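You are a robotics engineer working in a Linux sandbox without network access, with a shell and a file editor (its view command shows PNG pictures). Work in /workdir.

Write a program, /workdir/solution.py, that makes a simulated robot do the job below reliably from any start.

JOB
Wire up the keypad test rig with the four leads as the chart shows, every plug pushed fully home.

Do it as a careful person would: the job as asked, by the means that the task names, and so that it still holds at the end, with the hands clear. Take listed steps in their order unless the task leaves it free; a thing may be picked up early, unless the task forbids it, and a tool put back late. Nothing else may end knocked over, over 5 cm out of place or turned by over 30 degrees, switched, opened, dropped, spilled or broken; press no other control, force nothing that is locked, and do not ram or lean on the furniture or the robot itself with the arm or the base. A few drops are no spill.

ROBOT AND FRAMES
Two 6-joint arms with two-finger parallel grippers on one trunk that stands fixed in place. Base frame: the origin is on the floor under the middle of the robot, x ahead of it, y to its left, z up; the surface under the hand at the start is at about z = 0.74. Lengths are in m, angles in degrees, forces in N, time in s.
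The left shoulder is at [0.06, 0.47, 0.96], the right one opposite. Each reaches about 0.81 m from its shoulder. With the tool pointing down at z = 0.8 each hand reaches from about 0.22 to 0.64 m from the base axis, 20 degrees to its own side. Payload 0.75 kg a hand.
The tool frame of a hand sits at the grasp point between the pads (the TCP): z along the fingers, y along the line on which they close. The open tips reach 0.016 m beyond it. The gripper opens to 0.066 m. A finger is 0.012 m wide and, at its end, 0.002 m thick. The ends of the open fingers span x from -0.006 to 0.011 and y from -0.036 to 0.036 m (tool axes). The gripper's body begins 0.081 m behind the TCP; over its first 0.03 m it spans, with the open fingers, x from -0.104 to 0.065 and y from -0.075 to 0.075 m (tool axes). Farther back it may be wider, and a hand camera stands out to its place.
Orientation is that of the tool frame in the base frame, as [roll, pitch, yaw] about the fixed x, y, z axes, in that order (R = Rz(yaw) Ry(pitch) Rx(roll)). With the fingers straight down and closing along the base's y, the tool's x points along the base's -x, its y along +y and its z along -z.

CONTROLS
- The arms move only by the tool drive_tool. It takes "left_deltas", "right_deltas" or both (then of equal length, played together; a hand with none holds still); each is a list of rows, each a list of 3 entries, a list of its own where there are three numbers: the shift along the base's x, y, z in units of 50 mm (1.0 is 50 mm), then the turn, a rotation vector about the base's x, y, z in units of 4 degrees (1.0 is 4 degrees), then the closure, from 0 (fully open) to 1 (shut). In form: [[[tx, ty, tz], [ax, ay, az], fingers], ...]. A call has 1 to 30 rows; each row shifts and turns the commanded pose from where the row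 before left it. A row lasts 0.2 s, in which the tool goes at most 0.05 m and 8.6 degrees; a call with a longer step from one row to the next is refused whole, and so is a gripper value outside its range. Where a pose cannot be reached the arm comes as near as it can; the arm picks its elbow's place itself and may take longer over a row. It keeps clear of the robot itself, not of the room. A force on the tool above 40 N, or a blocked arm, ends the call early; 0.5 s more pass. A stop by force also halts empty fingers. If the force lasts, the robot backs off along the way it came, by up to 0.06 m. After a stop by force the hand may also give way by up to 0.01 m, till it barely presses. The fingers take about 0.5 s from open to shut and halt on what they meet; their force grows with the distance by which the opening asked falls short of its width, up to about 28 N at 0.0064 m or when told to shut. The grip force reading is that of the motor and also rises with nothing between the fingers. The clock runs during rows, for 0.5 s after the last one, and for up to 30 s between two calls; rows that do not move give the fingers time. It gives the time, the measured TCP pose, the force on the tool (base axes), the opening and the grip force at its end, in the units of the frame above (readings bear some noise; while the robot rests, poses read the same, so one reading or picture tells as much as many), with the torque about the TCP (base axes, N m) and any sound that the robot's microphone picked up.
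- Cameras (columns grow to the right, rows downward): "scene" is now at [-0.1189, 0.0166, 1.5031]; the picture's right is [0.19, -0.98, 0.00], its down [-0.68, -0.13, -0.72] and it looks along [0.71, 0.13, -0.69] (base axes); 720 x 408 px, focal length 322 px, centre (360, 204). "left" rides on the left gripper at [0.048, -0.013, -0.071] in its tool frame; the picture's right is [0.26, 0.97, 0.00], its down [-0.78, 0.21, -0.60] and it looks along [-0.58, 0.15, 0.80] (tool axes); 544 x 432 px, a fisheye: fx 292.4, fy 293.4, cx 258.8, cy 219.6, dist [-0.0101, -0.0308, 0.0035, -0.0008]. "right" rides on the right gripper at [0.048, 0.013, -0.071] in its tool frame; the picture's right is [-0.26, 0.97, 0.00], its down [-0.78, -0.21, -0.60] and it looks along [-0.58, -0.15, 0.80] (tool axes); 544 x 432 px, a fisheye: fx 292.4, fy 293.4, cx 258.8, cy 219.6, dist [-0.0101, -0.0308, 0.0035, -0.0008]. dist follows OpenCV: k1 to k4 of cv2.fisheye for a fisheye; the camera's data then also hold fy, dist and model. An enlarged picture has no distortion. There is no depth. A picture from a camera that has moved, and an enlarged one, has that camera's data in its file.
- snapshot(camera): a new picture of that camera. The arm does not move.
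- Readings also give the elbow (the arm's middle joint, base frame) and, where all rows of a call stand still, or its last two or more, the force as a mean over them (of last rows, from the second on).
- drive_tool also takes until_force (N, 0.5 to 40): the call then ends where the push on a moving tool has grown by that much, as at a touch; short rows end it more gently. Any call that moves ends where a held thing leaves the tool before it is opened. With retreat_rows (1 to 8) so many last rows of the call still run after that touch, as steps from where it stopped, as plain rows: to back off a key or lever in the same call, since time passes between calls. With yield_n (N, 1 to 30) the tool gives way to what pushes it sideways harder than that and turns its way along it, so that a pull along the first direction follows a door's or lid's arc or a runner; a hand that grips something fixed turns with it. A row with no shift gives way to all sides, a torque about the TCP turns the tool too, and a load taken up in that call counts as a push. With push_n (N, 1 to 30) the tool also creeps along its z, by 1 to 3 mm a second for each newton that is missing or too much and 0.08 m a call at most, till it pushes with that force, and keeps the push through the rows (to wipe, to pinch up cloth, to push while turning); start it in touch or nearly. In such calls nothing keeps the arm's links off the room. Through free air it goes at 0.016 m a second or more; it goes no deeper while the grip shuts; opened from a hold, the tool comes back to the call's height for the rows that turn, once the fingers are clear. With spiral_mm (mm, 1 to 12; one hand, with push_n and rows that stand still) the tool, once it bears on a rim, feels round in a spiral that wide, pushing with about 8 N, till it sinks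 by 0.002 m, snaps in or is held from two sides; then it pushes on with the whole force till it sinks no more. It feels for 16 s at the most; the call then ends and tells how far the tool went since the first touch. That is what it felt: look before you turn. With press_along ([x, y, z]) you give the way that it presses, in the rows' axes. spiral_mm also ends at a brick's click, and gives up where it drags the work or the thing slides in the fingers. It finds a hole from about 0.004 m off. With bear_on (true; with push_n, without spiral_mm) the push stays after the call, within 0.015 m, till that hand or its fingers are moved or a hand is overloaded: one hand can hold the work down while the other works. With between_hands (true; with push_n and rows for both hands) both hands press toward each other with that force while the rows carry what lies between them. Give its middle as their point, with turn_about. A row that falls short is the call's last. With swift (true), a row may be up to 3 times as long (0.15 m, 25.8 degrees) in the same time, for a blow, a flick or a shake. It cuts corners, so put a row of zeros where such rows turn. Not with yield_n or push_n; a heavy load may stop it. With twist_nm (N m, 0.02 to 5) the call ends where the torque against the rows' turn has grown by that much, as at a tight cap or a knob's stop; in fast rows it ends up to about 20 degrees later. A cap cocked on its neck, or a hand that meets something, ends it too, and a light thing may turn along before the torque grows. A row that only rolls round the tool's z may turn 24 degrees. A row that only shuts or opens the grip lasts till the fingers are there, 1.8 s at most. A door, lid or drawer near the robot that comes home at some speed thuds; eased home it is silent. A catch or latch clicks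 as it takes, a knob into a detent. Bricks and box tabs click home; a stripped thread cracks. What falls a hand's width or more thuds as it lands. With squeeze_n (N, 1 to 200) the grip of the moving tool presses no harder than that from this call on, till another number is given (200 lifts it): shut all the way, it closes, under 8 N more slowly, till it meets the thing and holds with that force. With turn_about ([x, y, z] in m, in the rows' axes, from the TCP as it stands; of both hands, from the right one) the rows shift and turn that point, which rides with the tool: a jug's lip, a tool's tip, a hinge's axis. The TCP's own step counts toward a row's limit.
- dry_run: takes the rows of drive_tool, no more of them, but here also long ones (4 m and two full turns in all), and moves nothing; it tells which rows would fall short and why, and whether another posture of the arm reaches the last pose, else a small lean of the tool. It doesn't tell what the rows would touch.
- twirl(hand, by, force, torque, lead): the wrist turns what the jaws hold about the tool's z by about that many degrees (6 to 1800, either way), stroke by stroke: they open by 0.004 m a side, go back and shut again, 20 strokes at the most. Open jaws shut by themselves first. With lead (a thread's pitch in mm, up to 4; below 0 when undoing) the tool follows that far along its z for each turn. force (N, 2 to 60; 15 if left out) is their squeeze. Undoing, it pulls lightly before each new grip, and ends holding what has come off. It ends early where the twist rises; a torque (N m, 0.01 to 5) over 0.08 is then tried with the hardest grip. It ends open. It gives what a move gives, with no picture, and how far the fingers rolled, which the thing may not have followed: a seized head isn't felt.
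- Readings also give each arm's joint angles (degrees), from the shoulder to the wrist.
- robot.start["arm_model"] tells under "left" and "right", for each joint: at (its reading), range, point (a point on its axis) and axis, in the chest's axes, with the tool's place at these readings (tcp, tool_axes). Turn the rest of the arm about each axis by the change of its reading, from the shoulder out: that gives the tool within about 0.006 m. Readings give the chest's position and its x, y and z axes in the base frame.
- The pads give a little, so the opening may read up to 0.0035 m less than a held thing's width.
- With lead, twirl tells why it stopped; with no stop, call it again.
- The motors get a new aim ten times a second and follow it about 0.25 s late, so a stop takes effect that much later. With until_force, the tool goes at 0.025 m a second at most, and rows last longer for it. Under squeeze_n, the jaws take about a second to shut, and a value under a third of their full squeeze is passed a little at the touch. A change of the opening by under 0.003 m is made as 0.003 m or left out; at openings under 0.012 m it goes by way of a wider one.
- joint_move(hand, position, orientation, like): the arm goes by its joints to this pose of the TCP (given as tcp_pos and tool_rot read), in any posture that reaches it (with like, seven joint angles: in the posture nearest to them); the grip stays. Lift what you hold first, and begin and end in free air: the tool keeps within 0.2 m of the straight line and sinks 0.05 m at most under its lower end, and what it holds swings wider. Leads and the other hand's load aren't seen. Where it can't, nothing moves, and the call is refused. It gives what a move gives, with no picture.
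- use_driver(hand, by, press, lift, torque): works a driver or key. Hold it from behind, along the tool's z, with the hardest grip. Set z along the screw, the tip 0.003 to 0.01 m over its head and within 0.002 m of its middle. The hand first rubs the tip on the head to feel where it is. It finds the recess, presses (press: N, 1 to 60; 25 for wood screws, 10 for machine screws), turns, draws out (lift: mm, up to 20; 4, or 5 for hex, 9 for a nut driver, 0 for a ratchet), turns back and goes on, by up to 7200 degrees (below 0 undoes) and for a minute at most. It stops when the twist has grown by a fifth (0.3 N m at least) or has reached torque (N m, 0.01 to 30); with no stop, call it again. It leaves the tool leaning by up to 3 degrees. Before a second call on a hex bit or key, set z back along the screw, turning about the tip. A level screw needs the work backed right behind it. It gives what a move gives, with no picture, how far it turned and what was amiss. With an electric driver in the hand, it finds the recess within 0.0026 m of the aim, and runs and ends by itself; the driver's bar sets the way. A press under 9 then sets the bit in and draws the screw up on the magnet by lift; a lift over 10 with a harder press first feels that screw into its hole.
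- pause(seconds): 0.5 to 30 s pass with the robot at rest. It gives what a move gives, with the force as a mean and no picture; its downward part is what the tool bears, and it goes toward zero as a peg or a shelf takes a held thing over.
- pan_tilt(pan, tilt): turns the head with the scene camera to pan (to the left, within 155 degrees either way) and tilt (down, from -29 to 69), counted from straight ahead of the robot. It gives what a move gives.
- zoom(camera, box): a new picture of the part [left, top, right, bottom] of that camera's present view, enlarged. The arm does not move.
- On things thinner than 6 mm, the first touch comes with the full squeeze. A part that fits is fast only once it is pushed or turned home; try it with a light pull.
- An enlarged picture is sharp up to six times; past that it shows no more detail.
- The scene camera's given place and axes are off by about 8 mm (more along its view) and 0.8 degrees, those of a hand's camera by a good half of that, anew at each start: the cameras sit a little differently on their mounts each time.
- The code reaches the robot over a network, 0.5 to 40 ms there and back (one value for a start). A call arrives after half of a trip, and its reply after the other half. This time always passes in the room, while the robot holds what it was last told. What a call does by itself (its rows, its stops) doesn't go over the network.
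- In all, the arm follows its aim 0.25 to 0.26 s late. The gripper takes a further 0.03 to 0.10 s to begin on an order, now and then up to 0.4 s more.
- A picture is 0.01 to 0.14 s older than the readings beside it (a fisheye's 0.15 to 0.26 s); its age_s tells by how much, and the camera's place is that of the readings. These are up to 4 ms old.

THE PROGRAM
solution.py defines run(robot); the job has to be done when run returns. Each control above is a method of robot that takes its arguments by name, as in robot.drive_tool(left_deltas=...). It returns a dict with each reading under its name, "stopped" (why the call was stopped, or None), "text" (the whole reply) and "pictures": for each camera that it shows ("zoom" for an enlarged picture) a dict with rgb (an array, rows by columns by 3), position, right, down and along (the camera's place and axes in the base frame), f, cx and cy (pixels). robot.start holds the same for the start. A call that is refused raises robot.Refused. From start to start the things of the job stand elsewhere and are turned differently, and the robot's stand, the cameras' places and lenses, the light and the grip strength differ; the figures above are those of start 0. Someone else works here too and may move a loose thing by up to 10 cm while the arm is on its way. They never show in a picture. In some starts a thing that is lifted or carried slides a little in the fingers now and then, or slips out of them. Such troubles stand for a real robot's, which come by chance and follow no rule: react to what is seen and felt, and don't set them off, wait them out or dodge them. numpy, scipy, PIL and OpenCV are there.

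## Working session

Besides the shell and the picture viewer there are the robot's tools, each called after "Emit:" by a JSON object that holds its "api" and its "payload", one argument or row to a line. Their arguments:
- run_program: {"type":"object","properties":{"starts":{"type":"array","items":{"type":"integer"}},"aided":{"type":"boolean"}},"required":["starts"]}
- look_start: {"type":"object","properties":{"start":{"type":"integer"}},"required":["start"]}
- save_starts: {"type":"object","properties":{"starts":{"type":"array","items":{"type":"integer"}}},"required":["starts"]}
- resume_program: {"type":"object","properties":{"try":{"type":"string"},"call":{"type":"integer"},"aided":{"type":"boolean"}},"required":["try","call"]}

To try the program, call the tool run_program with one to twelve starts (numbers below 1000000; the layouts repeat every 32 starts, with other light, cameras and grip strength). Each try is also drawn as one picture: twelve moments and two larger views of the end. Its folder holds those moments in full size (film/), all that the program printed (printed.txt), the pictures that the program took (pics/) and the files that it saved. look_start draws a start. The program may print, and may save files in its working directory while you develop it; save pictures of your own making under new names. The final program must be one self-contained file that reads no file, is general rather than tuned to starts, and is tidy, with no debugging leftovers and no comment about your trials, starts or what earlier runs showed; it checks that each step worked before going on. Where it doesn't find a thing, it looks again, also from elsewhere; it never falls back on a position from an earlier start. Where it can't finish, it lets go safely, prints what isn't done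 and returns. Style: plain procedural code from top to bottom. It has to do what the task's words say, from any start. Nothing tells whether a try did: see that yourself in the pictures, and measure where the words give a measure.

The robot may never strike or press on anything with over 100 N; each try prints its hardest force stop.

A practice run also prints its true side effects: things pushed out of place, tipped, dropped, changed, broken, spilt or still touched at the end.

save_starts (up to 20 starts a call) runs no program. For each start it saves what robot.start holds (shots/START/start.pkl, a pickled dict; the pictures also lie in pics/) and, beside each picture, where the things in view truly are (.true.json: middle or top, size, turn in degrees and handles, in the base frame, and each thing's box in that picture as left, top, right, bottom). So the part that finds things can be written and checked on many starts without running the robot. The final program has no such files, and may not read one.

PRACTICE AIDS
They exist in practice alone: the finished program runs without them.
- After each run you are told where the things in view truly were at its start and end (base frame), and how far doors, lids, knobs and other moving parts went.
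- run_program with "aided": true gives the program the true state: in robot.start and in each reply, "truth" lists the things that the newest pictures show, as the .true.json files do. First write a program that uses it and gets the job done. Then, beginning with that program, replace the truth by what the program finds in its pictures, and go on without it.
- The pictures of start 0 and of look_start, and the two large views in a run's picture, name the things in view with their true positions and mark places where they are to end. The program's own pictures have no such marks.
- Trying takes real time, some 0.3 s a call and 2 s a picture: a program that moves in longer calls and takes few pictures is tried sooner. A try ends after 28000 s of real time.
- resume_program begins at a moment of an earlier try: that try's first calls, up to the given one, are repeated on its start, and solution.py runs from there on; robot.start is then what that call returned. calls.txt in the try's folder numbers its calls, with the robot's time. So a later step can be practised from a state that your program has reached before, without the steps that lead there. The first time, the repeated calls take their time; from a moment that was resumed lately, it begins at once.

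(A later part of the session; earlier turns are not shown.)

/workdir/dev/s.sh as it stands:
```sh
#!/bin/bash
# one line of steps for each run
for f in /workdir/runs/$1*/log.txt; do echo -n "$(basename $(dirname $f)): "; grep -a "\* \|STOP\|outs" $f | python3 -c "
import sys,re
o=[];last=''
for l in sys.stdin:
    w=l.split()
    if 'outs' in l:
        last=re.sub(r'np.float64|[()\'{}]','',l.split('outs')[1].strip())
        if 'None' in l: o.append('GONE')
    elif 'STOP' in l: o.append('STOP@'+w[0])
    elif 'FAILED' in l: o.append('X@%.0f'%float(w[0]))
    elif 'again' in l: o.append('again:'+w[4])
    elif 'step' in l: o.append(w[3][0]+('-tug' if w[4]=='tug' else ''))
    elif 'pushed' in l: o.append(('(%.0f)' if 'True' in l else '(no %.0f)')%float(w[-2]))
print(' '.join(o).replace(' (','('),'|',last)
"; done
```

Emit:
{"api": "run_program", "payload": {
  "starts": [102,106,108,111]
}}

```text
start 102: the program ran to its end; ended at 630 s after 465 calls; force stops 0; side effects: none; picture: runs/077_start102/film.png
truly, at the start (base frame, m): red lead middle [0.4, 0.056, 0.743]; red plug middle [0.372, 0.235, 0.746], turned 8.0 degrees; red plug middle [0.427, -0.123, 0.746], turned -173.0 degrees; yellow lead middle [0.4, 0.03, 0.744]; yellow plug middle [0.413, 0.259, 0.746], turned 21.0 degrees; yellow plug middle [0.388, -0.198, 0.746], turned -160.0 degrees; green lead middle [0.464, 0.115, 0.743]; green plug middle [0.441, 0.353, 0.746], turned 6.0 degrees; green plug middle [0.487, -0.123, 0.746], turned -174.0 degrees; blue lead middle [0.284, 0.054, 0.742]; blue plug middle [0.277, 0.327, 0.746], turned 1.0 degrees; blue plug middle [0.291, -0.219, 0.746], turned -179.0 degrees
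truly, at the end (base frame, m): red lead middle [0.42, -0.038, 0.763]; red plug middle [0.511, -0.012, 0.784], turned -94.0 degrees; red plug middle [0.511, -0.104, 0.785], turned -91.0 degrees; yellow lead middle [0.392, 0.203, 0.761]; yellow plug middle [0.512, 0.289, 0.785], turned -90.0 degrees; yellow plug middle [0.512, 0.143, 0.785], turned -90.0 degrees; green lead middle [0.407, 0.173, 0.763]; green plug middle [0.513, 0.237, 0.785], turned -90.0 degrees; green plug middle [0.513, 0.039, 0.785], turned 55.0 degrees; blue lead middle [0.388, 0.243, 0.761]; blue plug middle [0.512, 0.393, 0.785], turned -90.0 degrees; blue plug middle [0.512, 0.091, 0.785], turned -90.0 degrees; top frame middle [0.46, -0.442, 0.761], turned -90.0 degrees; green membrane middle [0.46, -0.53, 0.757], turned -90.0 degrees; parts rest middle [0.46, -0.53, 0.748], turned -90.0 degrees; blue dome sheet middle [0.46, -0.618, 0.759], turned -90.0 degrees

start 106: the program ran to its end; ended at 604 s after 465 calls; force stops 0; side effects: none; picture: runs/077_start106/film.png
truly, at the start (base frame, m): red lead middle [0.445, 0.009, 0.743]; red plug middle [0.48, 0.187, 0.746], turned -5.0 degrees; red plug middle [0.416, -0.17, 0.746], turned 174.0 degrees; yellow lead middle [0.432, 0.051, 0.743]; yellow plug middle [0.405, 0.282, 0.746], turned -6.0 degrees; yellow plug middle [0.474, -0.181, 0.746], turned -175.0 degrees; green lead middle [0.424, 0.035, 0.745]; green plug middle [0.47, 0.268, 0.746], turned -1.0 degrees; green plug middle [0.357, -0.193, 0.746], turned 166.0 degrees; blue lead middle [0.279, -0.008, 0.742]; blue plug middle [0.291, 0.265, 0.746], turned -3.0 degrees; blue plug middle [0.265, -0.281, 0.746], turned 177.0 degrees
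truly, at the end (base frame, m): red lead middle [0.421, -0.038, 0.764]; red plug middle [0.51, -0.012, 0.785], turned -93.0 degrees; red plug middle [0.511, -0.104, 0.785], turned -90.0 degrees; yellow lead middle [0.393, 0.222, 0.759]; yellow plug middle [0.513, 0.289, 0.785], turned -90.0 degrees; yellow plug middle [0.512, 0.143, 0.785], turned -90.0 degrees; green lead middle [0.396, 0.139, 0.761]; green plug middle [0.513, 0.237, 0.785], turned -90.0 degrees; green plug middle [0.513, 0.039, 0.785], turned -89.0 degrees; blue lead middle [0.389, 0.243, 0.761]; blue plug middle [0.512, 0.393, 0.785], turned -91.0 degrees; blue plug middle [0.512, 0.091, 0.785], turned -90.0 degrees; top frame middle [0.46, -0.442, 0.761], turned -90.0 degrees; green membrane middle [0.46, -0.53, 0.757], turned -90.0 degrees; parts rest middle [0.46, -0.53, 0.748], turned -90.0 degrees; blue dome sheet middle [0.46, -0.618, 0.759], turned -90.0 degrees

start 108: the program ran to its end; ended at 583 s after 436 calls; force stops 0; side effects: none; picture: runs/077_start108/film.png
truly, at the start (base frame, m): red lead middle [0.415, -0.013, 0.743]; red plug middle [0.392, 0.167, 0.746], turned 13.0 degrees; red plug middle [0.415, -0.194, 0.746], turned 178.0 degrees; yellow lead middle [0.37, 0.017, 0.743]; yellow plug middle [0.389, 0.255, 0.746], turned -6.0 degrees; yellow plug middle [0.35, -0.221, 0.746], turned 175.0 degrees; green lead middle [0.443, 0.025, 0.743]; green plug middle [0.423, 0.263, 0.746], turned 6.0 degrees; green plug middle [0.463, -0.213, 0.746], turned -175.0 degrees; blue lead middle [0.332, 0.172, 0.742]; blue plug middle [0.376, 0.442, 0.746], turned -9.0 degrees; blue plug middle [0.287, -0.098, 0.746], turned 171.0 degrees
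truly, at the end (base frame, m): red lead middle [0.419, -0.043, 0.764]; red plug middle [0.51, -0.011, 0.785], turned -95.0 degrees; red plug middle [0.511, -0.104, 0.785], turned -90.0 degrees; yellow lead middle [0.394, 0.211, 0.76]; yellow plug middle [0.512, 0.289, 0.785], turned -91.0 degrees; yellow plug middle [0.512, 0.143, 0.785], turned -90.0 degrees; green lead middle [0.408, 0.111, 0.758]; green plug middle [0.513, 0.237, 0.785], turned -90.0 degrees; green plug middle [0.513, 0.039, 0.785], turned -90.0 degrees; blue lead middle [0.388, 0.243, 0.76]; blue plug middle [0.512, 0.393, 0.785], turned -90.0 degrees; blue plug middle [0.512, 0.091, 0.785], turned -91.0 degrees; top frame middle [0.46, -0.442, 0.761], turned -90.0 degrees; green membrane middle [0.46, -0.53, 0.757], turned -90.0 degrees; parts rest middle [0.46, -0.53, 0.748], turned -90.0 degrees; blue dome sheet middle [0.46, -0.618, 0.759], turned -90.0 degrees

start 111: the program ran to its end; ended at 736 s after 553 calls; force stops 0; side effects: none; picture: runs/077_start111/film.png
truly, at the start (base frame, m): red lead middle [0.491, 0.059, 0.743]; red plug middle [0.503, 0.24, 0.746], turned -7.0 degrees; red plug middle [0.495, -0.123, 0.746], turned -176.0 degrees; yellow lead middle [0.385, 0.192, 0.743]; yellow plug middle [0.37, 0.43, 0.746], turned 3.0 degrees; yellow plug middle [0.399, -0.046, 0.746], turned -177.0 degrees; green lead middle [0.447, 0.074, 0.743]; green plug middle [0.484, 0.31, 0.746], turned -8.0 degrees; green plug middle [0.411, -0.162, 0.746], turned 171.0 degrees; blue lead middle [0.342, 0.228, 0.742]; blue plug middle [0.35, 0.501, 0.746], turned -2.0 degrees; blue plug middle [0.333, -0.046, 0.746], turned 178.0 degrees
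truly, at the end (base frame, m): red lead middle [0.426, -0.024, 0.765]; red plug middle [0.51, -0.012, 0.786], turned -94.0 degrees; red plug middle [0.511, -0.104, 0.785], turned -92.0 degrees; yellow lead middle [0.391, 0.223, 0.761]; yellow plug middle [0.512, 0.289, 0.785], turned -90.0 degrees; yellow plug middle [0.512, 0.143, 0.785], turned -90.0 degrees; green lead middle [0.402, 0.124, 0.759]; green plug middle [0.513, 0.237, 0.785], turned -90.0 degrees; green plug middle [0.513, 0.039, 0.785], turned -90.0 degrees; blue lead middle [0.39, 0.244, 0.759]; blue plug middle [0.512, 0.393, 0.785], turned -89.0 degrees; blue plug middle [0.512, 0.091, 0.785], turned -90.0 degrees; top frame middle [0.46, -0.442, 0.761], turned -90.0 degrees; green membrane middle [0.46, -0.53, 0.757], turned -90.0 degrees; parts rest middle [0.46, -0.53, 0.748], turned -90.0 degrees; blue dome sheet middle [0.46, -0.618, 0.759], turned -90.0 degrees
```

```bash
cd /workdir/dev; ./s.sh 077; grep -a "\* " ../runs/077_start102/log.txt; grep -a "\* pushed" ../runs/077*/log.txt | sed 's/.*pushed//' | sort
```

```text
077_start102: r(12) r(11) y(8) y-tug y(8) g(8) g(9) b(7) b(7) | 5 V: -0.4, LAMP: 0.1, C: 0.3, ROWS: 0.1, TRIG: -0.5, START: -0.0, A: 0.3, COLS: 0.4
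077_start106: r(12) r-tug r(11) y(5) y(8) g(8) g(9) b(9) b(8) | 5 V: -0.3, LAMP: -0.1, C: 0.3, ROWS: 0.0, TRIG: -0.5, START: 0.0, A: 0.5, COLS: 0.1
077_start108: g(10) g(11) r(11) r(16) y(10) y(9) b(8) b(11) | TRIG: -0.5, START: -0.1, 5 V: -0.3, LAMP: 0.3, C: 0.5, ROWS: 0.4, A: 0.3, COLS: 0.3
077_start111: r-tug STOP@91.4 r(16) r-tug r-tug g(10) g(13) r(16) y(8) y(9) b(8) b(7) again:5(no 9) | 5 V: -0.3, TRIG: -0.3, START: -0.2, LAMP: 0.2, C: 0.3, ROWS: 0.1, A: 0.2, COLS: 0.4
  55.2  * step red connect right 0.19 [ -96.59 -202.11] [ 0. 26.  0.] 5 V [-177.05 -197.02]
 109.3  * pushed 5 V True right new [9.27 0.76 0.38] 11.74 0
 119.8  * step red connect left 2.87 [-153.81  137.72] [ 0. 26.  0.] LAMP None
 173.0  * pushed LAMP True left old [10.33 -0.12 -1.  ] 11.41 0
 183.3  * step yellow connect left 3.55 [-109.17  215.21] [ 0. 26.  0.] C [-119.1   417.25]
 250.6  * pushed C True left old [14.49  0.51 -0.54] 7.55 1
 259.9  * step yellow tug left 4.81 [-141.08  -35.42] [ 0. 22.  0.] 0.02 [-139.93   61.36]
 306.9  * step yellow connect left 0.44 [-130.    -33.79] [ 0. 26.  0.] ROWS None
 354.6  * pushed ROWS True left old [13.17  0.04 -0.92] 7.53 1
 364.5  * step green connect left 4.46 [-85.99 300.47] [  8.  26. -16.] TRIG [-223.4  416.7]
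 428.4  * pushed TRIG True left new [17.12  0.98 -0.58] 8.10 1
 437.7  * step green connect left 2.42 [-73.61 -55.58] [ 0. 26.  8.] START None
 492.9  * pushed START True left old [16.62  0.02 -2.43] 9.09 1
 503.2  * step blue connect left 0.44 [-247.84  275.58] [ 0. 20.  0.] A [-120.    379.11]
 561.5  * pushed A True left new [13.93  0.3  -0.59] 7.04 1
 570.2  * step blue connect left -0.01 [-221.23 -134.44] [ 0. 26.  0.] COLS None
 619.6  * pushed COLS True left new [13.74  0.59 -1.16] 7.12 1
 5 V False right new [10.7  -0.47 -0.  ] 9.33 0
 5 V True right new [11.39 -0.58  0.55] 11.56 0
 5 V True right new [9.13 1.37 0.08] 11.48 0
 5 V True right new [9.27 0.76 0.38] 11.74 0
 5 V True right old [10.21  0.25  0.18] 15.62 0
 A True left new [12.53 -0.85 -0.03] 7.61 1
 A True left new [12.74 -0.1  -0.43] 8.54 1
 A True left new [13.93  0.3  -0.59] 7.04 1
 A True left old [11.91 -1.4  -0.78] 7.78 1
 C True left new [12.09 -1.3  -1.02] 7.50 1
 C True left old [11.23 -1.2  -1.04] 9.51 1
 C True left old [14.   -0.36 -0.32] 5.37 1
 C True left old [14.49  0.51 -0.54] 7.55 1
 COLS True left new [12.57 -1.02 -0.81] 7.48 1
 COLS True left new [12.63 -0.85 -1.04] 11.37 1
 COLS True left new [13.74  0.59 -1.16] 7.12 1
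 COLS True left new [13.88  0.12 -0.37] 7.55 1
 LAMP True left new [ 8.41 -1.05  1.71] 15.65 0
 LAMP True left old [ 8.69 -1.05  1.67] 15.60 0
 LAMP True left old [10.27 -0.2   0.21] 11.19 0
 LAMP True left old [10.33 -0.12 -1.  ] 11.41 0
 ROWS True left new [12.89 -1.06 -1.25] 9.43 1
 ROWS True left new [13.77 -0.33 -0.4 ] 7.51 1
 ROWS True left old [12.26 -0.73 -1.65] 9.27 1
 ROWS True left old [13.17  0.04 -0.92] 7.53 1
 START True left old [15.39 -1.86 -1.76] 13.40 1
 START True left old [16.27 -1.96 -1.15] 11.49 1
 START True left old [16.31 -1.03 -1.88] 9.16 1
 START True left old [16.62  0.02 -2.43] 9.09 1
 TRIG True left new [15.52 -1.38 -1.61] 10.26 1
 TRIG True left new [15.99 -1.38 -1.31] 10.02 1
 TRIG True left new [17.12  0.98 -0.58] 8.10 1
 TRIG True left old [17.01  0.22 -1.5 ] 7.72 1
```

View /workdir/runs/077_start111/film.png

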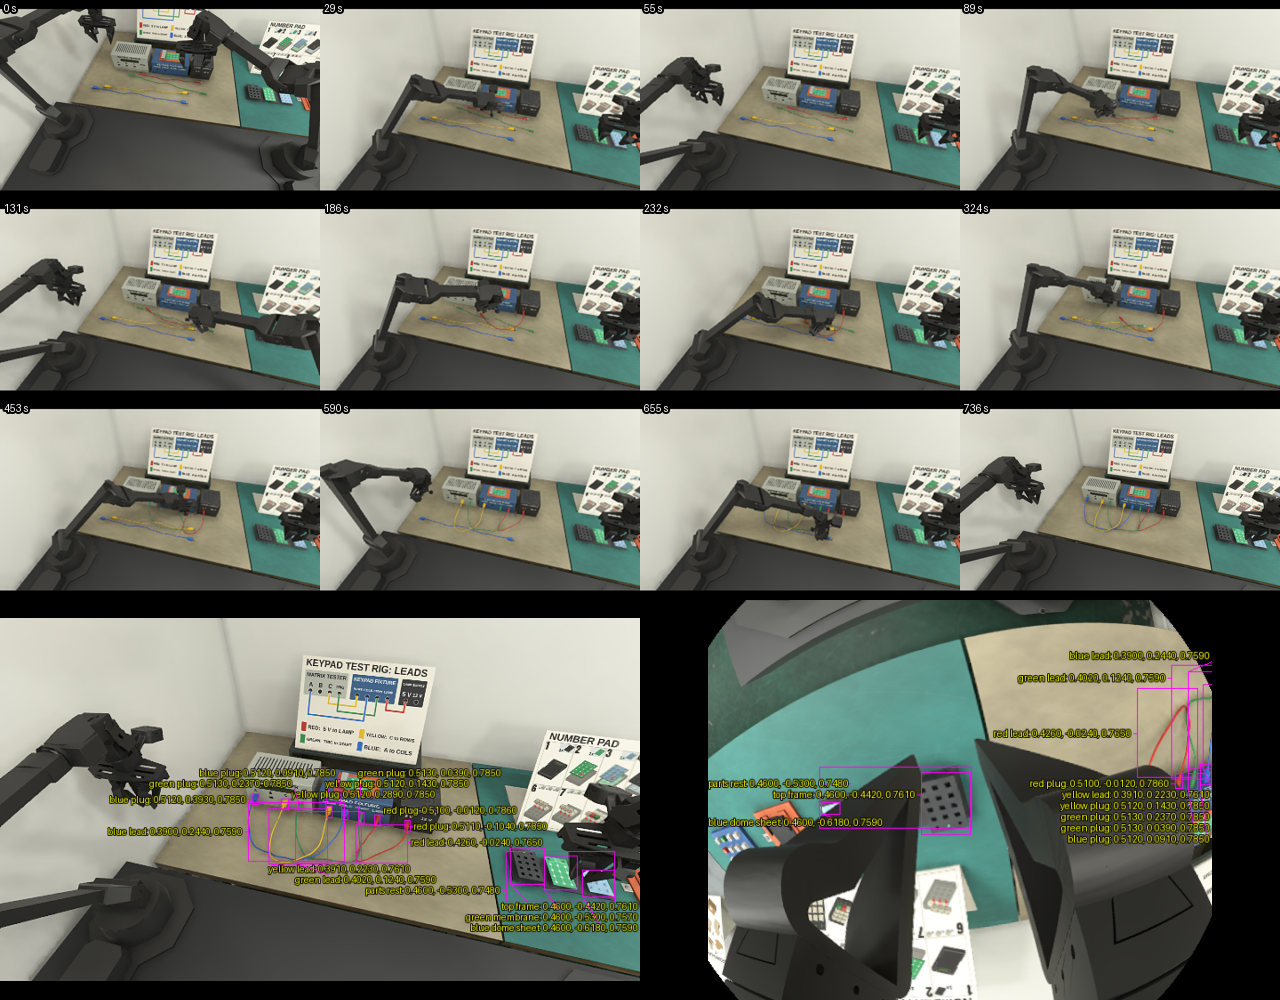

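```bash
cd /workdir/dev; awk '$1>50 && $1<185' ../runs/077_start111/log.txt | cut -c1-220; grep -a "outs\|again" ../runs/077_start111/log.txt | tail -4; grep -n "play" p1_vision.py
```

```text
  54.8 #017 survey call 51
  54.8    options red [(array([-21.06, 189.86]), 81), (array([ -29.41, -202.46]), -84)] 0 [(-1.2, 'l-tug'), (7.7, 'l-tug'), (6.2, 'r-tug')]
  54.8    options green [(array([-40.09, 257.11]), 81), (array([-117.21, -239.17]), -98)] 3 [(6.8, 'l-connect'), (10.7, 'l-tug')]
  54.8    options yellow [(array([-154.66,  376.68]), 90), (array([-124.96, -124.  ]), -84)] 3 [(3.1, 'l-connect'), (8.6, 'l-connect')]
  54.8    options blue [(array([-175.69,  448.69]), 89), (array([-193.06, -123.28]), -90)] 0 [(0.0, 'l-connect'), (5.0, 'l-connect')]
  54.8  * step red tug left -1.22 [-33.08 112.79] [-40.  22. -12.] 0.03 [-163.31  241.72]
  62.5 #018   cable 25
  63.9 #019   cable 25
  68.2    touch 7.90 [-30.69 111.67 -22.72] [-5.2  3.  12.5]
  70.1    touch 0.10 [-30.79 111.77 -22.82] [-3.   1.8 10.5]
  70.1 #020   cable 25
  70.1    aside -4.21 [ 42.07  22.48 -12.82] [-30.79 111.77 -22.82] [-3.   1.8 10.5]
  75.8    touch 8.10 [-31.59 111.17 -21.32] [-0.1 -1.   3.9]
  77.7    touch 1.50 [-31.39 111.17 -22.82] [-4.9  2.2  7.6]
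  77.7 #021   cable 25
  77.7    aside -3.72 [ 41.87  22.21 -13.21] [-31.39 111.17 -22.82] [-4.9  2.2  7.6]
  80.9    touch 1.30 [-30.49 111.27 -25.02] [-3.8  2.5  7.9]
  81.7    preload [-30.39 111.37 -24.92] [-3.2  0.3 14.9]
  83.0    cable gap 0.0028 [-30.99 111.57 -25.92] [-7.4  5.4 16. ]
  89.0    pull 169.84 [-70.32  80.65  11.4 ] [ 41.4   21.88 -11.28] [ 6.7 -6.7 -5.2]
  91.4  STOP stopped in row 10 (left hand): the held thing left the tool; the commanded pose is now the
  91.4    pull 107.61 [-54.32  62.55   6.4 ] [ 41.66  21.49 -11.58] [-4.9  3.9  2.2]
  92.7    carried 0.0000
  94.6    touch 12.40 [-108.99  179.57  -25.52] [-10.2   5.8  17.2]
  96.5    touch 0.00 [-108.89  179.47  -25.52] [-8.1  5.6 15.4]
 104.0 #022 survey call 82
 104.0    options red [(array([-27.52, 212.57]), 36), (array([ -38.5 , -123.44]), -63)] 0 [(16.0, 'l-connect'), (6.8, 'l-tug'), (4.9, 'r-connect')]
 104.0    options green [(array([-40.24, 257.58]), 80), (array([-117.12, -239.28]), -98)] 3 [(6.8, 'l-connect'), (10.8, 'l-tug')]
 104.0    options yellow [(array([-154.66,  376.67]), 90), (array([-124.93, -124.  ]), -84)] 6 [(6.1, 'l-connect'), (11.6, 'l-connect')]
 104.0    options blue [(array([-175.76,  448.65]), 89), (array([-193.06, -123.28]), -90)] 0 [(0.0, 'l-connect'), (5.0, 'l-connect')]
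 104.0  * step red connect right 4.92 [ -38.5  -123.44] [ 8. 26. 16.] 5 V [-215.57 -217.69]
 112.3 #023 plug red 0.99 roll 0
 112.3    off [ 0.86 -1.91 -5.1 ] mm [-0.17 -2.19 -2.41] deg
 113.7 #024 plug red 1.00 roll 0
 113.7    off [-0.93  0.05  1.34] mm [2.7  1.33 0.42] deg
 115.0 #025 plug red 1.00 roll 0
 115.0    off [-0.66 -0.11  0.78] mm [-1.96  1.63  0.28] deg
 120.5    touch 6.40 [ -50.65 -105.26  -24.45] [-5.4 -6.3  9. ]
 122.4    touch 0.00 [ -50.65 -105.16  -24.45] [-6.5 -8.2  8.7]
 122.4    down [-1.07  3.13  4.17] mm [0.57 0.5  0.09] deg [-56.97  24.85  17.28] [-6.5 -8.2  8.7]
 123.7    shut 0.0108 [-4.7 -5.3  7.9]
 126.0 #026 plug red 0.99 roll 0
 126.0    held [ 1.91  0.39 -3.6 ] mm [-0.   -0.46  1.19] deg
 130.6    pull 172.22 [-93.12 -76.73   8.86] [-57.27  25.33  16.21] [ 8.  12.5 -4.5]
 135.1    pull 120.99 [-48.42 -40.03   0.16] [-57.37  25.27  16.49] [ 5.7  9.7 -3.9]
 138.6    pull 62.83 [-12.62 -10.83  -2.24] [-57.    25.45  16.28] [ 4.6  8.7 -4.5]
 139.9    pull 16.79 [-3.92 -3.93 -2.14] [-57.08  25.36  16.39] [ 4.7  9.7 -3.7]
 146.2    at [-48.86   0.39   1.27]
 147.5    at [-36.19  -0.66  -1.16]
 147.5 #027 plug red 1.00 roll 0
 147.5    held [ 2.39 -0.04 -3.8 ] mm [ 0.01 -1.17  0.39] deg
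 147.5    socket 0.83 [-0.18 -0.23]
 147.5    miss [-35.64  -1.07  -1.04] [ -45.64 -169.99   -1.27] mm [ 0.02 -1.25 -0.77] deg TRUE None
 148.7    at [-31.33   0.36   0.83]
 150.0    at [-25.92   0.08   0.25]
 151.1    at [-19.01   0.02  -0.34]
 151.1 #028 plug red 1.00 roll 0
 151.1    held [ 2.15 -0.03 -3.7 ] mm [ 0.01 -0.94  0.38] deg
 151.1    socket 0.84 [0.22 0.42]
 151.1    miss [-19.42  -0.17  -0.63] [ -29.42 -169.22   -0.57] mm [ 0.31  0.39 -0.07] deg TRUE None
 152.3    at [-16.72   0.28  -1.33]
 153.4    at [-12.42  -0.32   0.07]
 154.5    at [-8.72  0.78  0.67]
 154.5 #029 plug red 1.00 roll 0
 154.5    held [ 0.92  0.15 -3.08] mm [0.01 0.6  0.19] deg
 154.5    socket 0.82 [-0.3  -0.17]
 154.5    miss [-9.84  1.22  1.18] [ -19.83 -167.81    1.5 ] mm [ 0.31  1.94 -0.15] deg TRUE None
 154.5    lined call 113
 155.3    push [-7.84  0.78  0.28] 0.00 [-10.1  -8.5   2.1] [-0.25 24.66  0.3 ] []
 156.0    push [-5.37  0.03 -0.08] 0.22 [-8.9 -8.6  2.4] [-0.3  24.56  0.21] []
 156.7    push [-3.57 -0.87 -0.18] 0.24 [-10.   -8.5   2.9] [-0.3  24.56  0.21] []
 157.4    push [-0.27  0.27  0.42] 0.55 [-10.1  -7.5   1.7] [-0.31 24.56  0.39] []
 158.1    push [ 0.41  0.63 -0.23] 0.19 [-12.7 -10.6   3.8] [-0.3  24.46  0.21] []
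 158.8    push [ 0.61  0.53 -0.13] 1.00 [-9.9 -9.1  3.2] [-0.3  24.46  0.21] []
 159.5    push [ 1.01  0.5  -0.13] 2.02 [-13.1 -10.4   2.5] [-0.08 24.46  0.03] []
 160.2    push [ 2.01  0.5  -0.23] 2.95 [-9.9 -5.9  3.6] [-0.08 24.46  0.03] []
 160.9    push [ 2.48  0.49 -0.29] 3.62 [-16.8 -11.7   4.8] [-0.14 24.36  0.12] []
 161.7    push [ 3.71  0.6  -0.33] 4.62 [-15.2 -12.2   4.1] [-0.22 24.46 -0.07] []
 162.4    push [ 4.18  0.69 -0.49] 5.62 [-19.6 -12.8   2.7] [-0.36 24.36 -0.16] []
 163.1    push [ 4.28  0.76 -0.69] 6.62 [-15.1  -7.3   5.1] [-0.21 24.36 -0.25] []
 163.8    push [ 4.48  0.76 -0.69] 7.62 [-16.3  -6.9   4.7] [-0.21 24.36 -0.25] []
 164.5    push [ 4.58  0.76 -0.79] 8.62 [-16.9  -6.3   3. ] [-0.01 24.36 -0.25] []
 165.2    push [ 4.78  0.76 -0.79] 9.62 [-16.2  -7.4   4.9] [-0.01 24.36 -0.25] []
 165.9    push [ 4.78  0.72 -0.69] 10.62 [-23.1 -11.4   3.3] [ 0.09 24.35 -0.25] []
 166.6    push [ 5.2   0.71 -0.84] 11.62 [-19.5  -7.2   4. ] [-0.1  24.46 -0.25] []
 167.3    push [ 5.6   0.91 -0.94] 12.62 [-26.  -11.9   3.9] [-0.1  24.46 -0.25] []
 168.1    push [ 6.    1.22 -1.24] 13.62 [-28.8 -14.4   3. ] [ 0.1  24.45 -0.25] []
 168.8    push [ 6.5   1.12 -1.14] 14.62 [-20.9  -8.8   3.1] [ 0.1  24.45 -0.25] []
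 169.5    push [10.21  0.25  0.18] 15.62 [-25.2 -10.7   1.8] [ 0.02 24.86  0.02] ['heard: snap']
 169.5  * pushed 5 V True right old [10.21  0.25  0.18] 15.62 0
 179.7  outs {'5 V': np.float64(-0.3)}
 179.7 #030 survey call 141
 179.7    options red [(array([-55.62,  94.14]), 50)] 0 [(7.2, 'l-connect'), (5.2, 'l-tug')]
 179.7    options green [(array([-40.24, 253.82]), 76), (array([-117.4 , -240.53]), -98)] 0 [(3.8, 'l-connect'), (10.7, 'l-tug')]
 179.7    options yellow [(array([-154.66,  376.68]), 90), (array([-126.66, -124.31]), -88)] 6 [(7.0, 'l-connect'), (22.3, 'l-connect'), (10.2, 'l-tug')]
 179.7    options blue [(array([-175.71,  448.69]), 89), (array([-193.07, -123.28]), -90)] 3 [(3.0, 'l-connect'), (8.0, 'l-connect')]
 179.7  * step red tug left 5.18 [-110.12   38.61] [ 0. 22.  0.] 0.02 [-161.06   -0.85]
 642.7  outs {'5 V': np.float64(1.5), 'TRIG': np.float64(-0.4), 'START': np.float64(-0.2), 'LAMP': np.float64(0.3), 'C': np.float64(0.3), 'ROWS': np.float64(0.2), 'A': np.float64(0.1)}
 702.4  outs {'5 V': np.float64(1.5), 'TRIG': np.float64(-0.4), 'START': np.float64(-0.1), 'LAMP': np.float64(0.2), 'C': np.float64(0.3), 'ROWS': np.float64(0.1), 'A': np.float64(0.2), 'COLS': np.float64(0.4)}
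 702.4  * step again 5 V 1.50
 736.1  outs {'5 V': np.float64(-0.3), 'TRIG': np.float64(-0.3), 'START': np.float64(-0.2), 'LAMP': np.float64(0.2), 'C': np.float64(0.3), 'ROWS': np.float64(0.1), 'A': np.float64(0.2), 'COLS': np.float64(0.4)}
16:    "red": dict(flat=False, half=(0.006, 0.006), pin=0.010, cable=0.32, sway=(0, 0.4), play=0.0007),
17:    "green": dict(flat=False, half=(0.006, 0.006), pin=0.014, cable=0.43, sway=(1, 1), play=0.0004),
18:    "yellow": dict(flat=True, half=(0.008, 0.0065), pin=0.013, cable=0.43, sway=(1, 1), play=0.00085),
19:    "blue": dict(flat=True, half=(0.008, 0.0065), pin=0.013, cable=0.5, sway=(1, 1), play=0.00085),
```

Emit:
{"api": "run_program", "payload": {
  "starts": [128,129,130,133,134,138,140,143,103,104,105,107]
}}

```text
start 128: the program ran to its end; ended at 714 s after 547 calls; force stops 0; side effects: none; picture: runs/078_start128/film.png
truly, at the start (base frame, m): red lead middle [0.485, 0.048, 0.743]; red plug middle [0.476, 0.23, 0.746], turned 3.0 degrees; red plug middle [0.493, -0.133, 0.746], turned -177.0 degrees; yellow lead middle [0.424, 0.209, 0.743]; yellow plug middle [0.448, 0.446, 0.746], turned -6.0 degrees; yellow plug middle [0.4, -0.028, 0.746], turned 175.0 degrees; green lead middle [0.333, 0.155, 0.743]; green plug middle [0.329, 0.394, 0.746], turned 1.0 degrees; green plug middle [0.336, -0.084, 0.746], turned -179.0 degrees; blue lead middle [0.388, 0.122, 0.742]; blue plug middle [0.386, 0.396, 0.746], turned 0.0 degrees; blue plug middle [0.39, -0.151, 0.746], turned -179.0 degrees
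truly, at the end (base frame, m): red lead middle [0.441, -0.02, 0.771]; red plug middle [0.51, -0.012, 0.785], turned -92.0 degrees; red plug middle [0.511, -0.104, 0.785], turned 89.0 degrees; yellow lead middle [0.438, 0.145, 0.766]; yellow plug middle [0.512, 0.289, 0.785], turned -89.0 degrees; yellow plug middle [0.512, 0.142, 0.785], turned -87.0 degrees; green lead middle [0.396, 0.142, 0.76]; green plug middle [0.513, 0.237, 0.785], turned -90.0 degrees; green plug middle [0.513, 0.039, 0.785], turned -89.0 degrees; blue lead middle [0.435, 0.186, 0.76]; blue plug middle [0.512, 0.393, 0.785], turned -89.0 degrees; blue plug middle [0.512, 0.091, 0.785], turned -90.0 degrees; top frame middle [0.46, -0.442, 0.761], turned -90.0 degrees; green membrane middle [0.46, -0.53, 0.757], turned -90.0 degrees; parts rest middle [0.46, -0.53, 0.748], turned -90.0 degrees; blue dome sheet middle [0.46, -0.618, 0.759], turned -90.0 degrees

start 129: the program ran to its end; ended at 806 s after 599 calls; force stops 0; side effects: none; picture: runs/078_start129/film.png
truly, at the start (base frame, m): red lead middle [0.481, 0.034, 0.743]; red plug middle [0.464, 0.215, 0.746], turned 5.0 degrees; red plug middle [0.498, -0.147, 0.746], turned -175.0 degrees; yellow lead middle [0.432, 0.085, 0.743]; yellow plug middle [0.401, 0.321, 0.746], turned 7.0 degrees; yellow plug middle [0.463, -0.152, 0.746], turned -173.0 degrees; green lead middle [0.339, 0.102, 0.743]; green plug middle [0.332, 0.34, 0.746], turned 2.0 degrees; green plug middle [0.346, -0.137, 0.746], turned -178.0 degrees; blue lead middle [0.32, 0.206, 0.742]; blue plug middle [0.321, 0.48, 0.746], turned 0.0 degrees; blue plug middle [0.317, -0.067, 0.746], turned 180.0 degrees
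truly, at the end (base frame, m): red lead middle [0.435, -0.033, 0.763]; red plug middle [0.51, -0.011, 0.786], turned 79.0 degrees; red plug middle [0.511, -0.104, 0.785], turned -90.0 degrees; yellow lead middle [0.446, 0.139, 0.766]; yellow plug middle [0.512, 0.289, 0.785], turned -90.0 degrees; yellow plug middle [0.512, 0.143, 0.785], turned -89.0 degrees; green lead middle [0.398, 0.145, 0.761]; green plug middle [0.513, 0.237, 0.785], turned -90.0 degrees; green plug middle [0.513, 0.039, 0.785], turned -90.0 degrees; blue lead middle [0.389, 0.244, 0.758]; blue plug middle [0.512, 0.393, 0.784], turned -90.0 degrees; blue plug middle [0.512, 0.091, 0.784], turned -89.0 degrees; top frame middle [0.46, -0.442, 0.761], turned -90.0 degrees; green membrane middle [0.46, -0.53, 0.757], turned -90.0 degrees; parts rest middle [0.46, -0.53, 0.748], turned -90.0 degrees; blue dome sheet middle [0.46, -0.618, 0.759], turned -90.0 degrees

start 130: the program ran to its end; ended at 809 s after 605 calls; force stops 1, the hardest at 40 N; side effects: none; picture: runs/078_start130/film.png
truly, at the start (base frame, m): red lead middle [0.477, 0.123, 0.743]; red plug middle [0.455, 0.303, 0.746], turned 5.0 degrees; red plug middle [0.499, -0.057, 0.746], turned -173.0 degrees; yellow lead middle [0.463, 0.035, 0.744]; yellow plug middle [0.509, 0.269, 0.746], turned -9.0 degrees; yellow plug middle [0.435, -0.202, 0.746], turned 176.0 degrees; green lead middle [0.393, 0.116, 0.743]; green plug middle [0.355, 0.352, 0.746], turned 9.0 degrees; green plug middle [0.43, -0.12, 0.746], turned -171.0 degrees; blue lead middle [0.325, 0.058, 0.742]; blue plug middle [0.297, 0.33, 0.746], turned 6.0 degrees; blue plug middle [0.351, -0.214, 0.746], turned -174.0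 degrees
truly, at the end (base frame, m): red lead middle [0.427, -0.027, 0.762]; red plug middle [0.51, -0.011, 0.785], turned -95.0 degrees; red plug middle [0.511, -0.104, 0.785], turned -90.0 degrees; yellow lead middle [0.459, 0.134, 0.772]; yellow plug middle [0.512, 0.289, 0.785], turned -90.0 degrees; yellow plug middle [0.512, 0.143, 0.785], turned -90.0 degrees; green lead middle [0.398, 0.144, 0.759]; green plug middle [0.513, 0.237, 0.785], turned -90.0 degrees; green plug middle [0.513, 0.039, 0.785], turned -90.0 degrees; blue lead middle [0.39, 0.243, 0.758]; blue plug middle [0.512, 0.393, 0.785], turned -91.0 degrees; blue plug middle [0.512, 0.091, 0.784], turned -90.0 degrees; top frame middle [0.46, -0.442, 0.761], turned -90.0 degrees; green membrane middle [0.46, -0.53, 0.757], turned -90.0 degrees; parts rest middle [0.46, -0.53, 0.748], turned -90.0 degrees; blue dome sheet middle [0.46, -0.618, 0.759], turned -90.0 degrees

start 133: the program ran to its end; ended at 1066 s after 752 calls; force stops 0; side effects: none; picture: runs/078_start133/film.png
truly, at the start (base frame, m): red lead middle [0.416, 0.028, 0.743]; red plug middle [0.432, 0.209, 0.746], turned -5.0 degrees; red plug middle [0.401, -0.153, 0.746], turned 175.0 degrees; yellow lead middle [0.476, 0.072, 0.743]; yellow plug middle [0.49, 0.31, 0.746], turned -3.0 degrees; yellow plug middle [0.462, -0.166, 0.746], turned 177.0 degrees; green lead middle [0.364, 0.091, 0.743]; green plug middle [0.373, 0.33, 0.746], turned -2.0 degrees; green plug middle [0.356, -0.148, 0.746], turned 178.0 degrees; blue lead middle [0.281, 0.093, 0.742]; blue plug middle [0.264, 0.366, 0.746], turned 3.0 degrees; blue plug middle [0.297, -0.18, 0.746], turned -177.0 degrees
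truly, at the end (base frame, m): red lead middle [0.424, -0.035, 0.767]; red plug middle [0.464, 0.092, 0.746], turned -179.0 degrees; red plug middle [0.511, -0.104, 0.785], turned -90.0 degrees; yellow lead middle [0.46, 0.136, 0.766]; yellow plug middle [0.512, 0.289, 0.785], turned -89.0 degrees; yellow plug middle [0.512, 0.143, 0.785], turned -90.0 degrees; green lead middle [0.397, 0.14, 0.76]; green plug middle [0.513, 0.237, 0.785], turned -90.0 degrees; green plug middle [0.513, 0.039, 0.785], turned -89.0 degrees; blue lead middle [0.389, 0.243, 0.759]; blue plug middle [0.512, 0.393, 0.785], turned -90.0 degrees; blue plug middle [0.513, 0.091, 0.785], turned -90.0 degrees; top frame middle [0.46, -0.442, 0.761], turned -90.0 degrees; green membrane middle [0.46, -0.53, 0.757], turned -90.0 degrees; parts rest middle [0.46, -0.53, 0.748], turned -90.0 degrees; blue dome sheet middle [0.46, -0.618, 0.759], turned -90.0 degrees
Not done: the red lead is not home in LAMP.

start 134: the program ran to its end; ended at 734 s after 537 calls; force stops 0; side effects: none; picture: runs/078_start134/film.png
truly, at the start (base frame, m): red lead middle [0.4, 0.056, 0.743]; red plug middle [0.372, 0.235, 0.746], turned 8.0 degrees; red plug middle [0.427, -0.123, 0.746], turned -173.0 degrees; yellow lead middle [0.4, 0.03, 0.744]; yellow plug middle [0.413, 0.259, 0.746], turned 21.0 degrees; yellow plug middle [0.388, -0.198, 0.746], turned -160.0 degrees; green lead middle [0.464, 0.115, 0.743]; green plug middle [0.441, 0.353, 0.746], turned 6.0 degrees; green plug middle [0.487, -0.123, 0.746], turned -174.0 degrees; blue lead middle [0.284, 0.054, 0.742]; blue plug middle [0.277, 0.327, 0.746], turned 1.0 degrees; blue plug middle [0.291, -0.219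, 0.746], turned -179.0 degrees; top frame middle [0.46, -0.442, 0.761], turned -90.0 degrees
truly, at the end (base frame, m): red lead middle [0.422, -0.031, 0.766]; red plug middle [0.51, -0.012, 0.785], turned -93.0 degrees; red plug middle [0.511, -0.103, 0.785], turned -92.0 degrees; yellow lead middle [0.401, 0.248, 0.763]; yellow plug middle [0.512, 0.289, 0.785], turned -90.0 degrees; yellow plug middle [0.513, 0.143, 0.785], turned -90.0 degrees; green lead middle [0.4, 0.162, 0.76]; green plug middle [0.513, 0.237, 0.785], turned -90.0 degrees; green plug middle [0.513, 0.039, 0.785], turned -90.0 degrees; blue lead middle [0.388, 0.245, 0.76]; blue plug middle [0.512, 0.393, 0.785], turned -90.0 degrees; blue plug middle [0.512, 0.091, 0.784], turned -90.0 degrees; top frame middle [0.46, -0.442, 0.761], turned -90.0 degrees; green membrane middle [0.46, -0.53, 0.757], turned -90.0 degrees; parts rest middle [0.46, -0.53, 0.748], turned -90.0 degrees; blue dome sheet middle [0.46, -0.618, 0.759], turned -90.0 degrees

start 138: the program ran to its end; ended at 629 s after 471 calls; force stops 0; side effects: none; picture: runs/078_start138/film.png
truly, at the start (base frame, m): red lead middle [0.445, 0.009, 0.743]; red plug middle [0.48, 0.187, 0.746], turned -5.0 degrees; red plug middle [0.416, -0.17, 0.746], turned 174.0 degrees; yellow lead middle [0.432, 0.051, 0.743]; yellow plug middle [0.405, 0.282, 0.746], turned -6.0 degrees; yellow plug middle [0.474, -0.181, 0.746], turned -175.0 degrees; green lead middle [0.424, 0.035, 0.745]; green plug middle [0.47, 0.268, 0.746], turned -1.0 degrees; green plug middle [0.357, -0.193, 0.746], turned 166.0 degrees; blue lead middle [0.279, -0.008, 0.742]; blue plug middle [0.291, 0.265, 0.746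], turned -3.0 degrees; blue plug middle [0.265, -0.281, 0.746], turned 177.0 degrees
truly, at the end (base frame, m): red lead middle [0.433, -0.026, 0.767]; red plug middle [0.51, -0.013, 0.786], turned -88.0 degrees; red plug middle [0.511, -0.104, 0.785], turned -90.0 degrees; yellow lead middle [0.394, 0.224, 0.76]; yellow plug middle [0.512, 0.289, 0.785], turned -90.0 degrees; yellow plug middle [0.512, 0.143, 0.785], turned -90.0 degrees; green lead middle [0.396, 0.141, 0.761]; green plug middle [0.513, 0.237, 0.785], turned -90.0 degrees; green plug middle [0.513, 0.039, 0.785], turned -90.0 degrees; blue lead middle [0.388, 0.244, 0.761]; blue plug middle [0.512, 0.393, 0.785], turned -90.0 degrees; blue plug middle [0.512, 0.091, 0.785], turned -91.0 degrees; top frame middle [0.46, -0.442, 0.761], turned -90.0 degrees; green membrane middle [0.46, -0.53, 0.757], turned -90.0 degrees; parts rest middle [0.46, -0.53, 0.748], turned -90.0 degrees; blue dome sheet middle [0.46, -0.618, 0.759], turned -90.0 degrees

start 140: the program ran to its end; ended at 700 s after 518 calls; force stops 0; side effects: none; picture: runs/078_start140/film.png
truly, at the start (base frame, m): red lead middle [0.415, -0.013, 0.743]; red plug middle [0.392, 0.167, 0.746], turned 13.0 degrees; red plug middle [0.415, -0.194, 0.746], turned 179.0 degrees; yellow lead middle [0.37, 0.017, 0.743]; yellow plug middle [0.389, 0.255, 0.746], turned -5.0 degrees; yellow plug middle [0.351, -0.22, 0.746], turned 175.0 degrees; green lead middle [0.443, 0.025, 0.743]; green plug middle [0.422, 0.263, 0.746], turned 6.0 degrees; green plug middle [0.463, -0.213, 0.746], turned -175.0 degrees; blue lead middle [0.332, 0.172, 0.742]; blue plug middle [0.375, 0.442, 0.746], turned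 -9.0 degrees; blue plug middle [0.287, -0.098, 0.746], turned 171.0 degrees
truly, at the end (base frame, m): red lead middle [0.42, -0.046, 0.763]; red plug middle [0.51, -0.011, 0.785], turned -94.0 degrees; red plug middle [0.511, -0.104, 0.785], turned -90.0 degrees; yellow lead middle [0.391, 0.224, 0.761]; yellow plug middle [0.512, 0.289, 0.785], turned -90.0 degrees; yellow plug middle [0.512, 0.143, 0.785], turned -90.0 degrees; green lead middle [0.411, 0.108, 0.758]; green plug middle [0.513, 0.237, 0.785], turned -90.0 degrees; green plug middle [0.513, 0.039, 0.785], turned -90.0 degrees; blue lead middle [0.39, 0.237, 0.758]; blue plug middle [0.512, 0.393, 0.785], turned -90.0 degrees; blue plug middle [0.512, 0.091, 0.785], turned -90.0 degrees; top frame middle [0.46, -0.442, 0.761], turned -90.0 degrees; green membrane middle [0.46, -0.53, 0.757], turned -90.0 degrees; parts rest middle [0.46, -0.53, 0.748], turned -90.0 degrees; blue dome sheet middle [0.46, -0.618, 0.759], turned -90.0 degrees

start 143: the program ran to its end; ended at 704 s after 535 calls; force stops 2, the hardest at 40 N; side effects: none; picture: runs/078_start143/film.png
truly, at the start (base frame, m): red lead middle [0.491, 0.059, 0.743]; red plug middle [0.503, 0.24, 0.746], turned -7.0 degrees; red plug middle [0.495, -0.123, 0.746], turned -176.0 degrees; yellow lead middle [0.385, 0.192, 0.743]; yellow plug middle [0.37, 0.43, 0.746], turned 3.0 degrees; yellow plug middle [0.399, -0.046, 0.746], turned -177.0 degrees; green lead middle [0.447, 0.074, 0.743]; green plug middle [0.484, 0.31, 0.746], turned -8.0 degrees; green plug middle [0.411, -0.162, 0.746], turned 171.0 degrees; blue lead middle [0.342, 0.228, 0.742]; blue plug middle [0.35, 0.501, 0.746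], turned -2.0 degrees; blue plug middle [0.333, -0.046, 0.746], turned 178.0 degrees; wiring chart middle [0.809, 0.1, 0.99], turned -90.0 degrees
truly, at the end (base frame, m): red lead middle [0.473, -0.092, 0.81]; red plug middle [0.51, -0.014, 0.786], turned -86.0 degrees; red plug middle [0.51, -0.104, 0.785], turned 90.0 degrees; yellow lead middle [0.391, 0.224, 0.761]; yellow plug middle [0.512, 0.289, 0.785], turned -90.0 degrees; yellow plug middle [0.512, 0.143, 0.785], turned -91.0 degrees; green lead middle [0.399, 0.154, 0.76]; green plug middle [0.513, 0.237, 0.785], turned -90.0 degrees; green plug middle [0.513, 0.039, 0.785], turned -90.0 degrees; blue lead middle [0.39, 0.244, 0.758]; blue plug middle [0.512, 0.393, 0.784], turned -90.0 degrees; blue plug middle [0.512, 0.091, 0.785], turned -91.0 degrees; top frame middle [0.46, -0.442, 0.761], turned -90.0 degrees; green membrane middle [0.46, -0.53, 0.757], turned -90.0 degrees; parts rest middle [0.46, -0.53, 0.748], turned -90.0 degrees; blue dome sheet middle [0.46, -0.618, 0.759], turned -90.0 degrees

start 103: the program ran to its end; ended at 674 s after 488 calls; force stops 0; side effects: none; picture: runs/078_start103/film.png
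truly, at the start (base frame, m): red lead middle [0.426, 0.088, 0.745]; red plug middle [0.406, 0.268, 0.746], turned 14.0 degrees; red plug middle [0.408, -0.09, 0.746], turned 166.0 degrees; yellow lead middle [0.394, 0.12, 0.743]; yellow plug middle [0.435, 0.354, 0.746], turned -5.0 degrees; yellow plug middle [0.365, -0.115, 0.746], turned 179.0 degrees; green lead middle [0.34, 0.111, 0.743]; green plug middle [0.385, 0.346, 0.746], turned -11.0 degrees; green plug middle [0.295, -0.124, 0.746], turned 169.0 degrees; blue lead middle [0.279, 0.27, 0.742]; blue plug middle [0.282, 0.544, 0.746], turned -1.0 degrees; blue plug middle [0.276, -0.003, 0.746], turned 179.0 degrees; wiring chart middle [0.762, 0.147, 0.99], turned -91.0 degrees; top frame middle [0.41, -0.392, 0.761], turned -90.0 degrees
truly, at the end (base frame, m): red lead middle [0.395, 0.04, 0.766]; red plug middle [0.461, 0.037, 0.785], turned 88.0 degrees; red plug middle [0.461, -0.053, 0.785], turned -92.0 degrees; yellow lead middle [0.373, 0.21, 0.762]; yellow plug middle [0.462, 0.339, 0.785], turned -90.0 degrees; yellow plug middle [0.462, 0.193, 0.785], turned -89.0 degrees; green lead middle [0.349, 0.178, 0.757]; green plug middle [0.463, 0.287, 0.785], turned -90.0 degrees; green plug middle [0.463, 0.089, 0.785], turned -90.0 degrees; blue lead middle [0.36, 0.257, 0.76]; blue plug middle [0.462, 0.443, 0.785], turned -90.0 degrees; blue plug middle [0.462, 0.141, 0.785], turned -90.0 degrees; top frame middle [0.41, -0.392, 0.761], turned -90.0 degrees; green membrane middle [0.41, -0.48, 0.757], turned -90.0 degrees; parts rest middle [0.41, -0.48, 0.748], turned -90.0 degrees; blue dome sheet middle [0.41, -0.568, 0.759], turned -90.0 degrees

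start 104: the program ran to its end; ended at 611 s after 459 calls; force stops 0; side effects: none; picture: runs/078_start104/film.png
truly, at the start (base frame, m): red lead middle [0.461, 0.152, 0.743]; red plug middle [0.49, 0.332, 0.746], turned -9.0 degrees; red plug middle [0.431, -0.027, 0.746], turned 171.0 degrees; yellow lead middle [0.398, 0.157, 0.743]; yellow plug middle [0.417, 0.394, 0.746], turned -4.0 degrees; yellow plug middle [0.356, -0.077, 0.747], turned 162.0 degrees; green lead middle [0.34, 0.229, 0.746]; green plug middle [0.309, 0.462, 0.746], turned -161.0 degrees; green plug middle [0.335, -0.009, 0.746], turned 1.0 degrees; blue lead middle [0.367, 0.069, 0.742]; blue plug middle [0.31, 0.336, 0.746], turned 12.0 degrees; blue plug middle [0.419, -0.2, 0.746], turned -168.0 degrees; top frame middle [0.46, -0.392, 0.761], turned -90.0 degrees
truly, at the end (base frame, m): red lead middle [0.415, -0.004, 0.767]; red plug middle [0.51, -0.053, 0.784], turned -92.0 degrees; red plug middle [0.511, 0.037, 0.785], turned -91.0 degrees; yellow lead middle [0.395, 0.254, 0.759]; yellow plug middle [0.512, 0.339, 0.785], turned -90.0 degrees; yellow plug middle [0.512, 0.193, 0.785], turned -90.0 degrees; green lead middle [0.401, 0.213, 0.765]; green plug middle [0.513, 0.287, 0.785], turned -90.0 degrees; green plug middle [0.513, 0.089, 0.785], turned -89.0 degrees; blue lead middle [0.395, 0.274, 0.76]; blue plug middle [0.512, 0.443, 0.785], turned -90.0 degrees; blue plug middle [0.512, 0.141, 0.785], turned -90.0 degrees; top frame middle [0.46, -0.392, 0.761], turned -90.0 degrees; green membrane middle [0.46, -0.48, 0.757], turned -90.0 degrees; parts rest middle [0.46, -0.48, 0.748], turned -90.0 degrees; blue dome sheet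 middle [0.46, -0.568, 0.759], turned -90.0 degrees

start 105: the program ran to its end; ended at 728 s after 535 calls; force stops 0; side effects: none; picture: runs/078_start105/film.png
truly, at the start (base frame, m): red lead middle [0.427, 0.087, 0.743]; red plug middle [0.405, 0.268, 0.746], turned 7.0 degrees; red plug middle [0.449, -0.093, 0.746], turned -173.0 degrees; yellow lead middle [0.335, -0.015, 0.743]; yellow plug middle [0.334, 0.223, 0.746], turned 0.0 degrees; yellow plug middle [0.335, -0.254, 0.746], turned -180.0 degrees; green lead middle [0.378, 0.141, 0.743]; green plug middle [0.349, 0.378, 0.746], turned 7.0 degrees; green plug middle [0.408, -0.096, 0.746], turned -173.0 degrees; blue lead middle [0.284, 0.14, 0.742]; blue plug middle [0.311, 0.412, 0.746], turned -6.0 degrees; blue plug middle [0.255, -0.132, 0.746], turned 174.0 degrees; top frame middle [0.41, -0.442, 0.761], turned -90.0 degrees
truly, at the end (base frame, m): red lead middle [0.369, -0.04, 0.765]; red plug middle [0.46, -0.103, 0.785], turned -92.0 degrees; red plug middle [0.461, -0.013, 0.785], turned -91.0 degrees; yellow lead middle [0.389, 0.176, 0.76]; yellow plug middle [0.462, 0.289, 0.784], turned -90.0 degrees; yellow plug middle [0.462, 0.143, 0.785], turned -90.0 degrees; green lead middle [0.422, 0.201, 0.766]; green plug middle [0.463, 0.237, 0.785], turned -91.0 degrees; green plug middle [0.463, 0.039, 0.785], turned -91.0 degrees; blue lead middle [0.34, 0.248, 0.757]; blue plug middle [0.462, 0.393, 0.785], turned -90.0 degrees; blue plug middle [0.462, 0.091, 0.785], turned -90.0 degrees; top frame middle [0.41, -0.442, 0.761], turned -90.0 degrees; green membrane middle [0.41, -0.53, 0.757], turned -90.0 degrees; parts rest middle [0.41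, -0.53, 0.748], turned -90.0 degrees; blue dome sheet middle [0.41, -0.618, 0.759], turned -90.0 degrees

start 107: the program ran to its end; ended at 732 s after 533 calls; force stops 0; side effects: none; picture: runs/078_start107/film.png
truly, at the start (base frame, m): red lead middle [0.431, 0.061, 0.743]; red plug middle [0.419, 0.242, 0.746], turned 4.0 degrees; red plug middle [0.443, -0.12, 0.746], turned -176.0 degrees; yellow lead middle [0.353, 0.029, 0.743]; yellow plug middle [0.36, 0.268, 0.746], turned -2.0 degrees; yellow plug middle [0.346, -0.209, 0.746], turned 178.0 degrees; green lead middle [0.312, 0.136, 0.743]; green plug middle [0.306, 0.373, 0.746], turned -5.0 degrees; green plug middle [0.339, -0.102, 0.746], turned -176.0 degrees; blue lead middle [0.281, 0.036, 0.742]; blue plug middle [0.274, 0.31, 0.746], turned 2.0 degrees; blue plug middle [0.292, -0.238, 0.746], turned -178.0 degrees
truly, at the end (base frame, m): red lead middle [0.387, -0.024, 0.775]; red plug middle [0.46, -0.103, 0.785], turned -92.0 degrees; red plug middle [0.461, -0.013, 0.785], turned 101.0 degrees; yellow lead middle [0.392, 0.142, 0.77]; yellow plug middle [0.462, 0.288, 0.785], turned -87.0 degrees; yellow plug middle [0.462, 0.143, 0.785], turned -90.0 degrees; green lead middle [0.346, 0.149, 0.762]; green plug middle [0.463, 0.237, 0.785], turned -90.0 degrees; green plug middle [0.463, 0.039, 0.785], turned -90.0 degrees; blue lead middle [0.339, 0.243, 0.76]; blue plug middle [0.462, 0.393, 0.785], turned -90.0 degrees; blue plug middle [0.462, 0.091, 0.785], turned -91.0 degrees; top frame middle [0.41, -0.442, 0.761], turned -90.0 degrees; green membrane middle [0.41, -0.53, 0.757], turned -90.0 degrees; parts rest middle [0.41, -0.53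, 0.748], turned -90.0 degrees; blue dome sheet middle [0.41, -0.618, 0.759], turned -90.0 degrees
```

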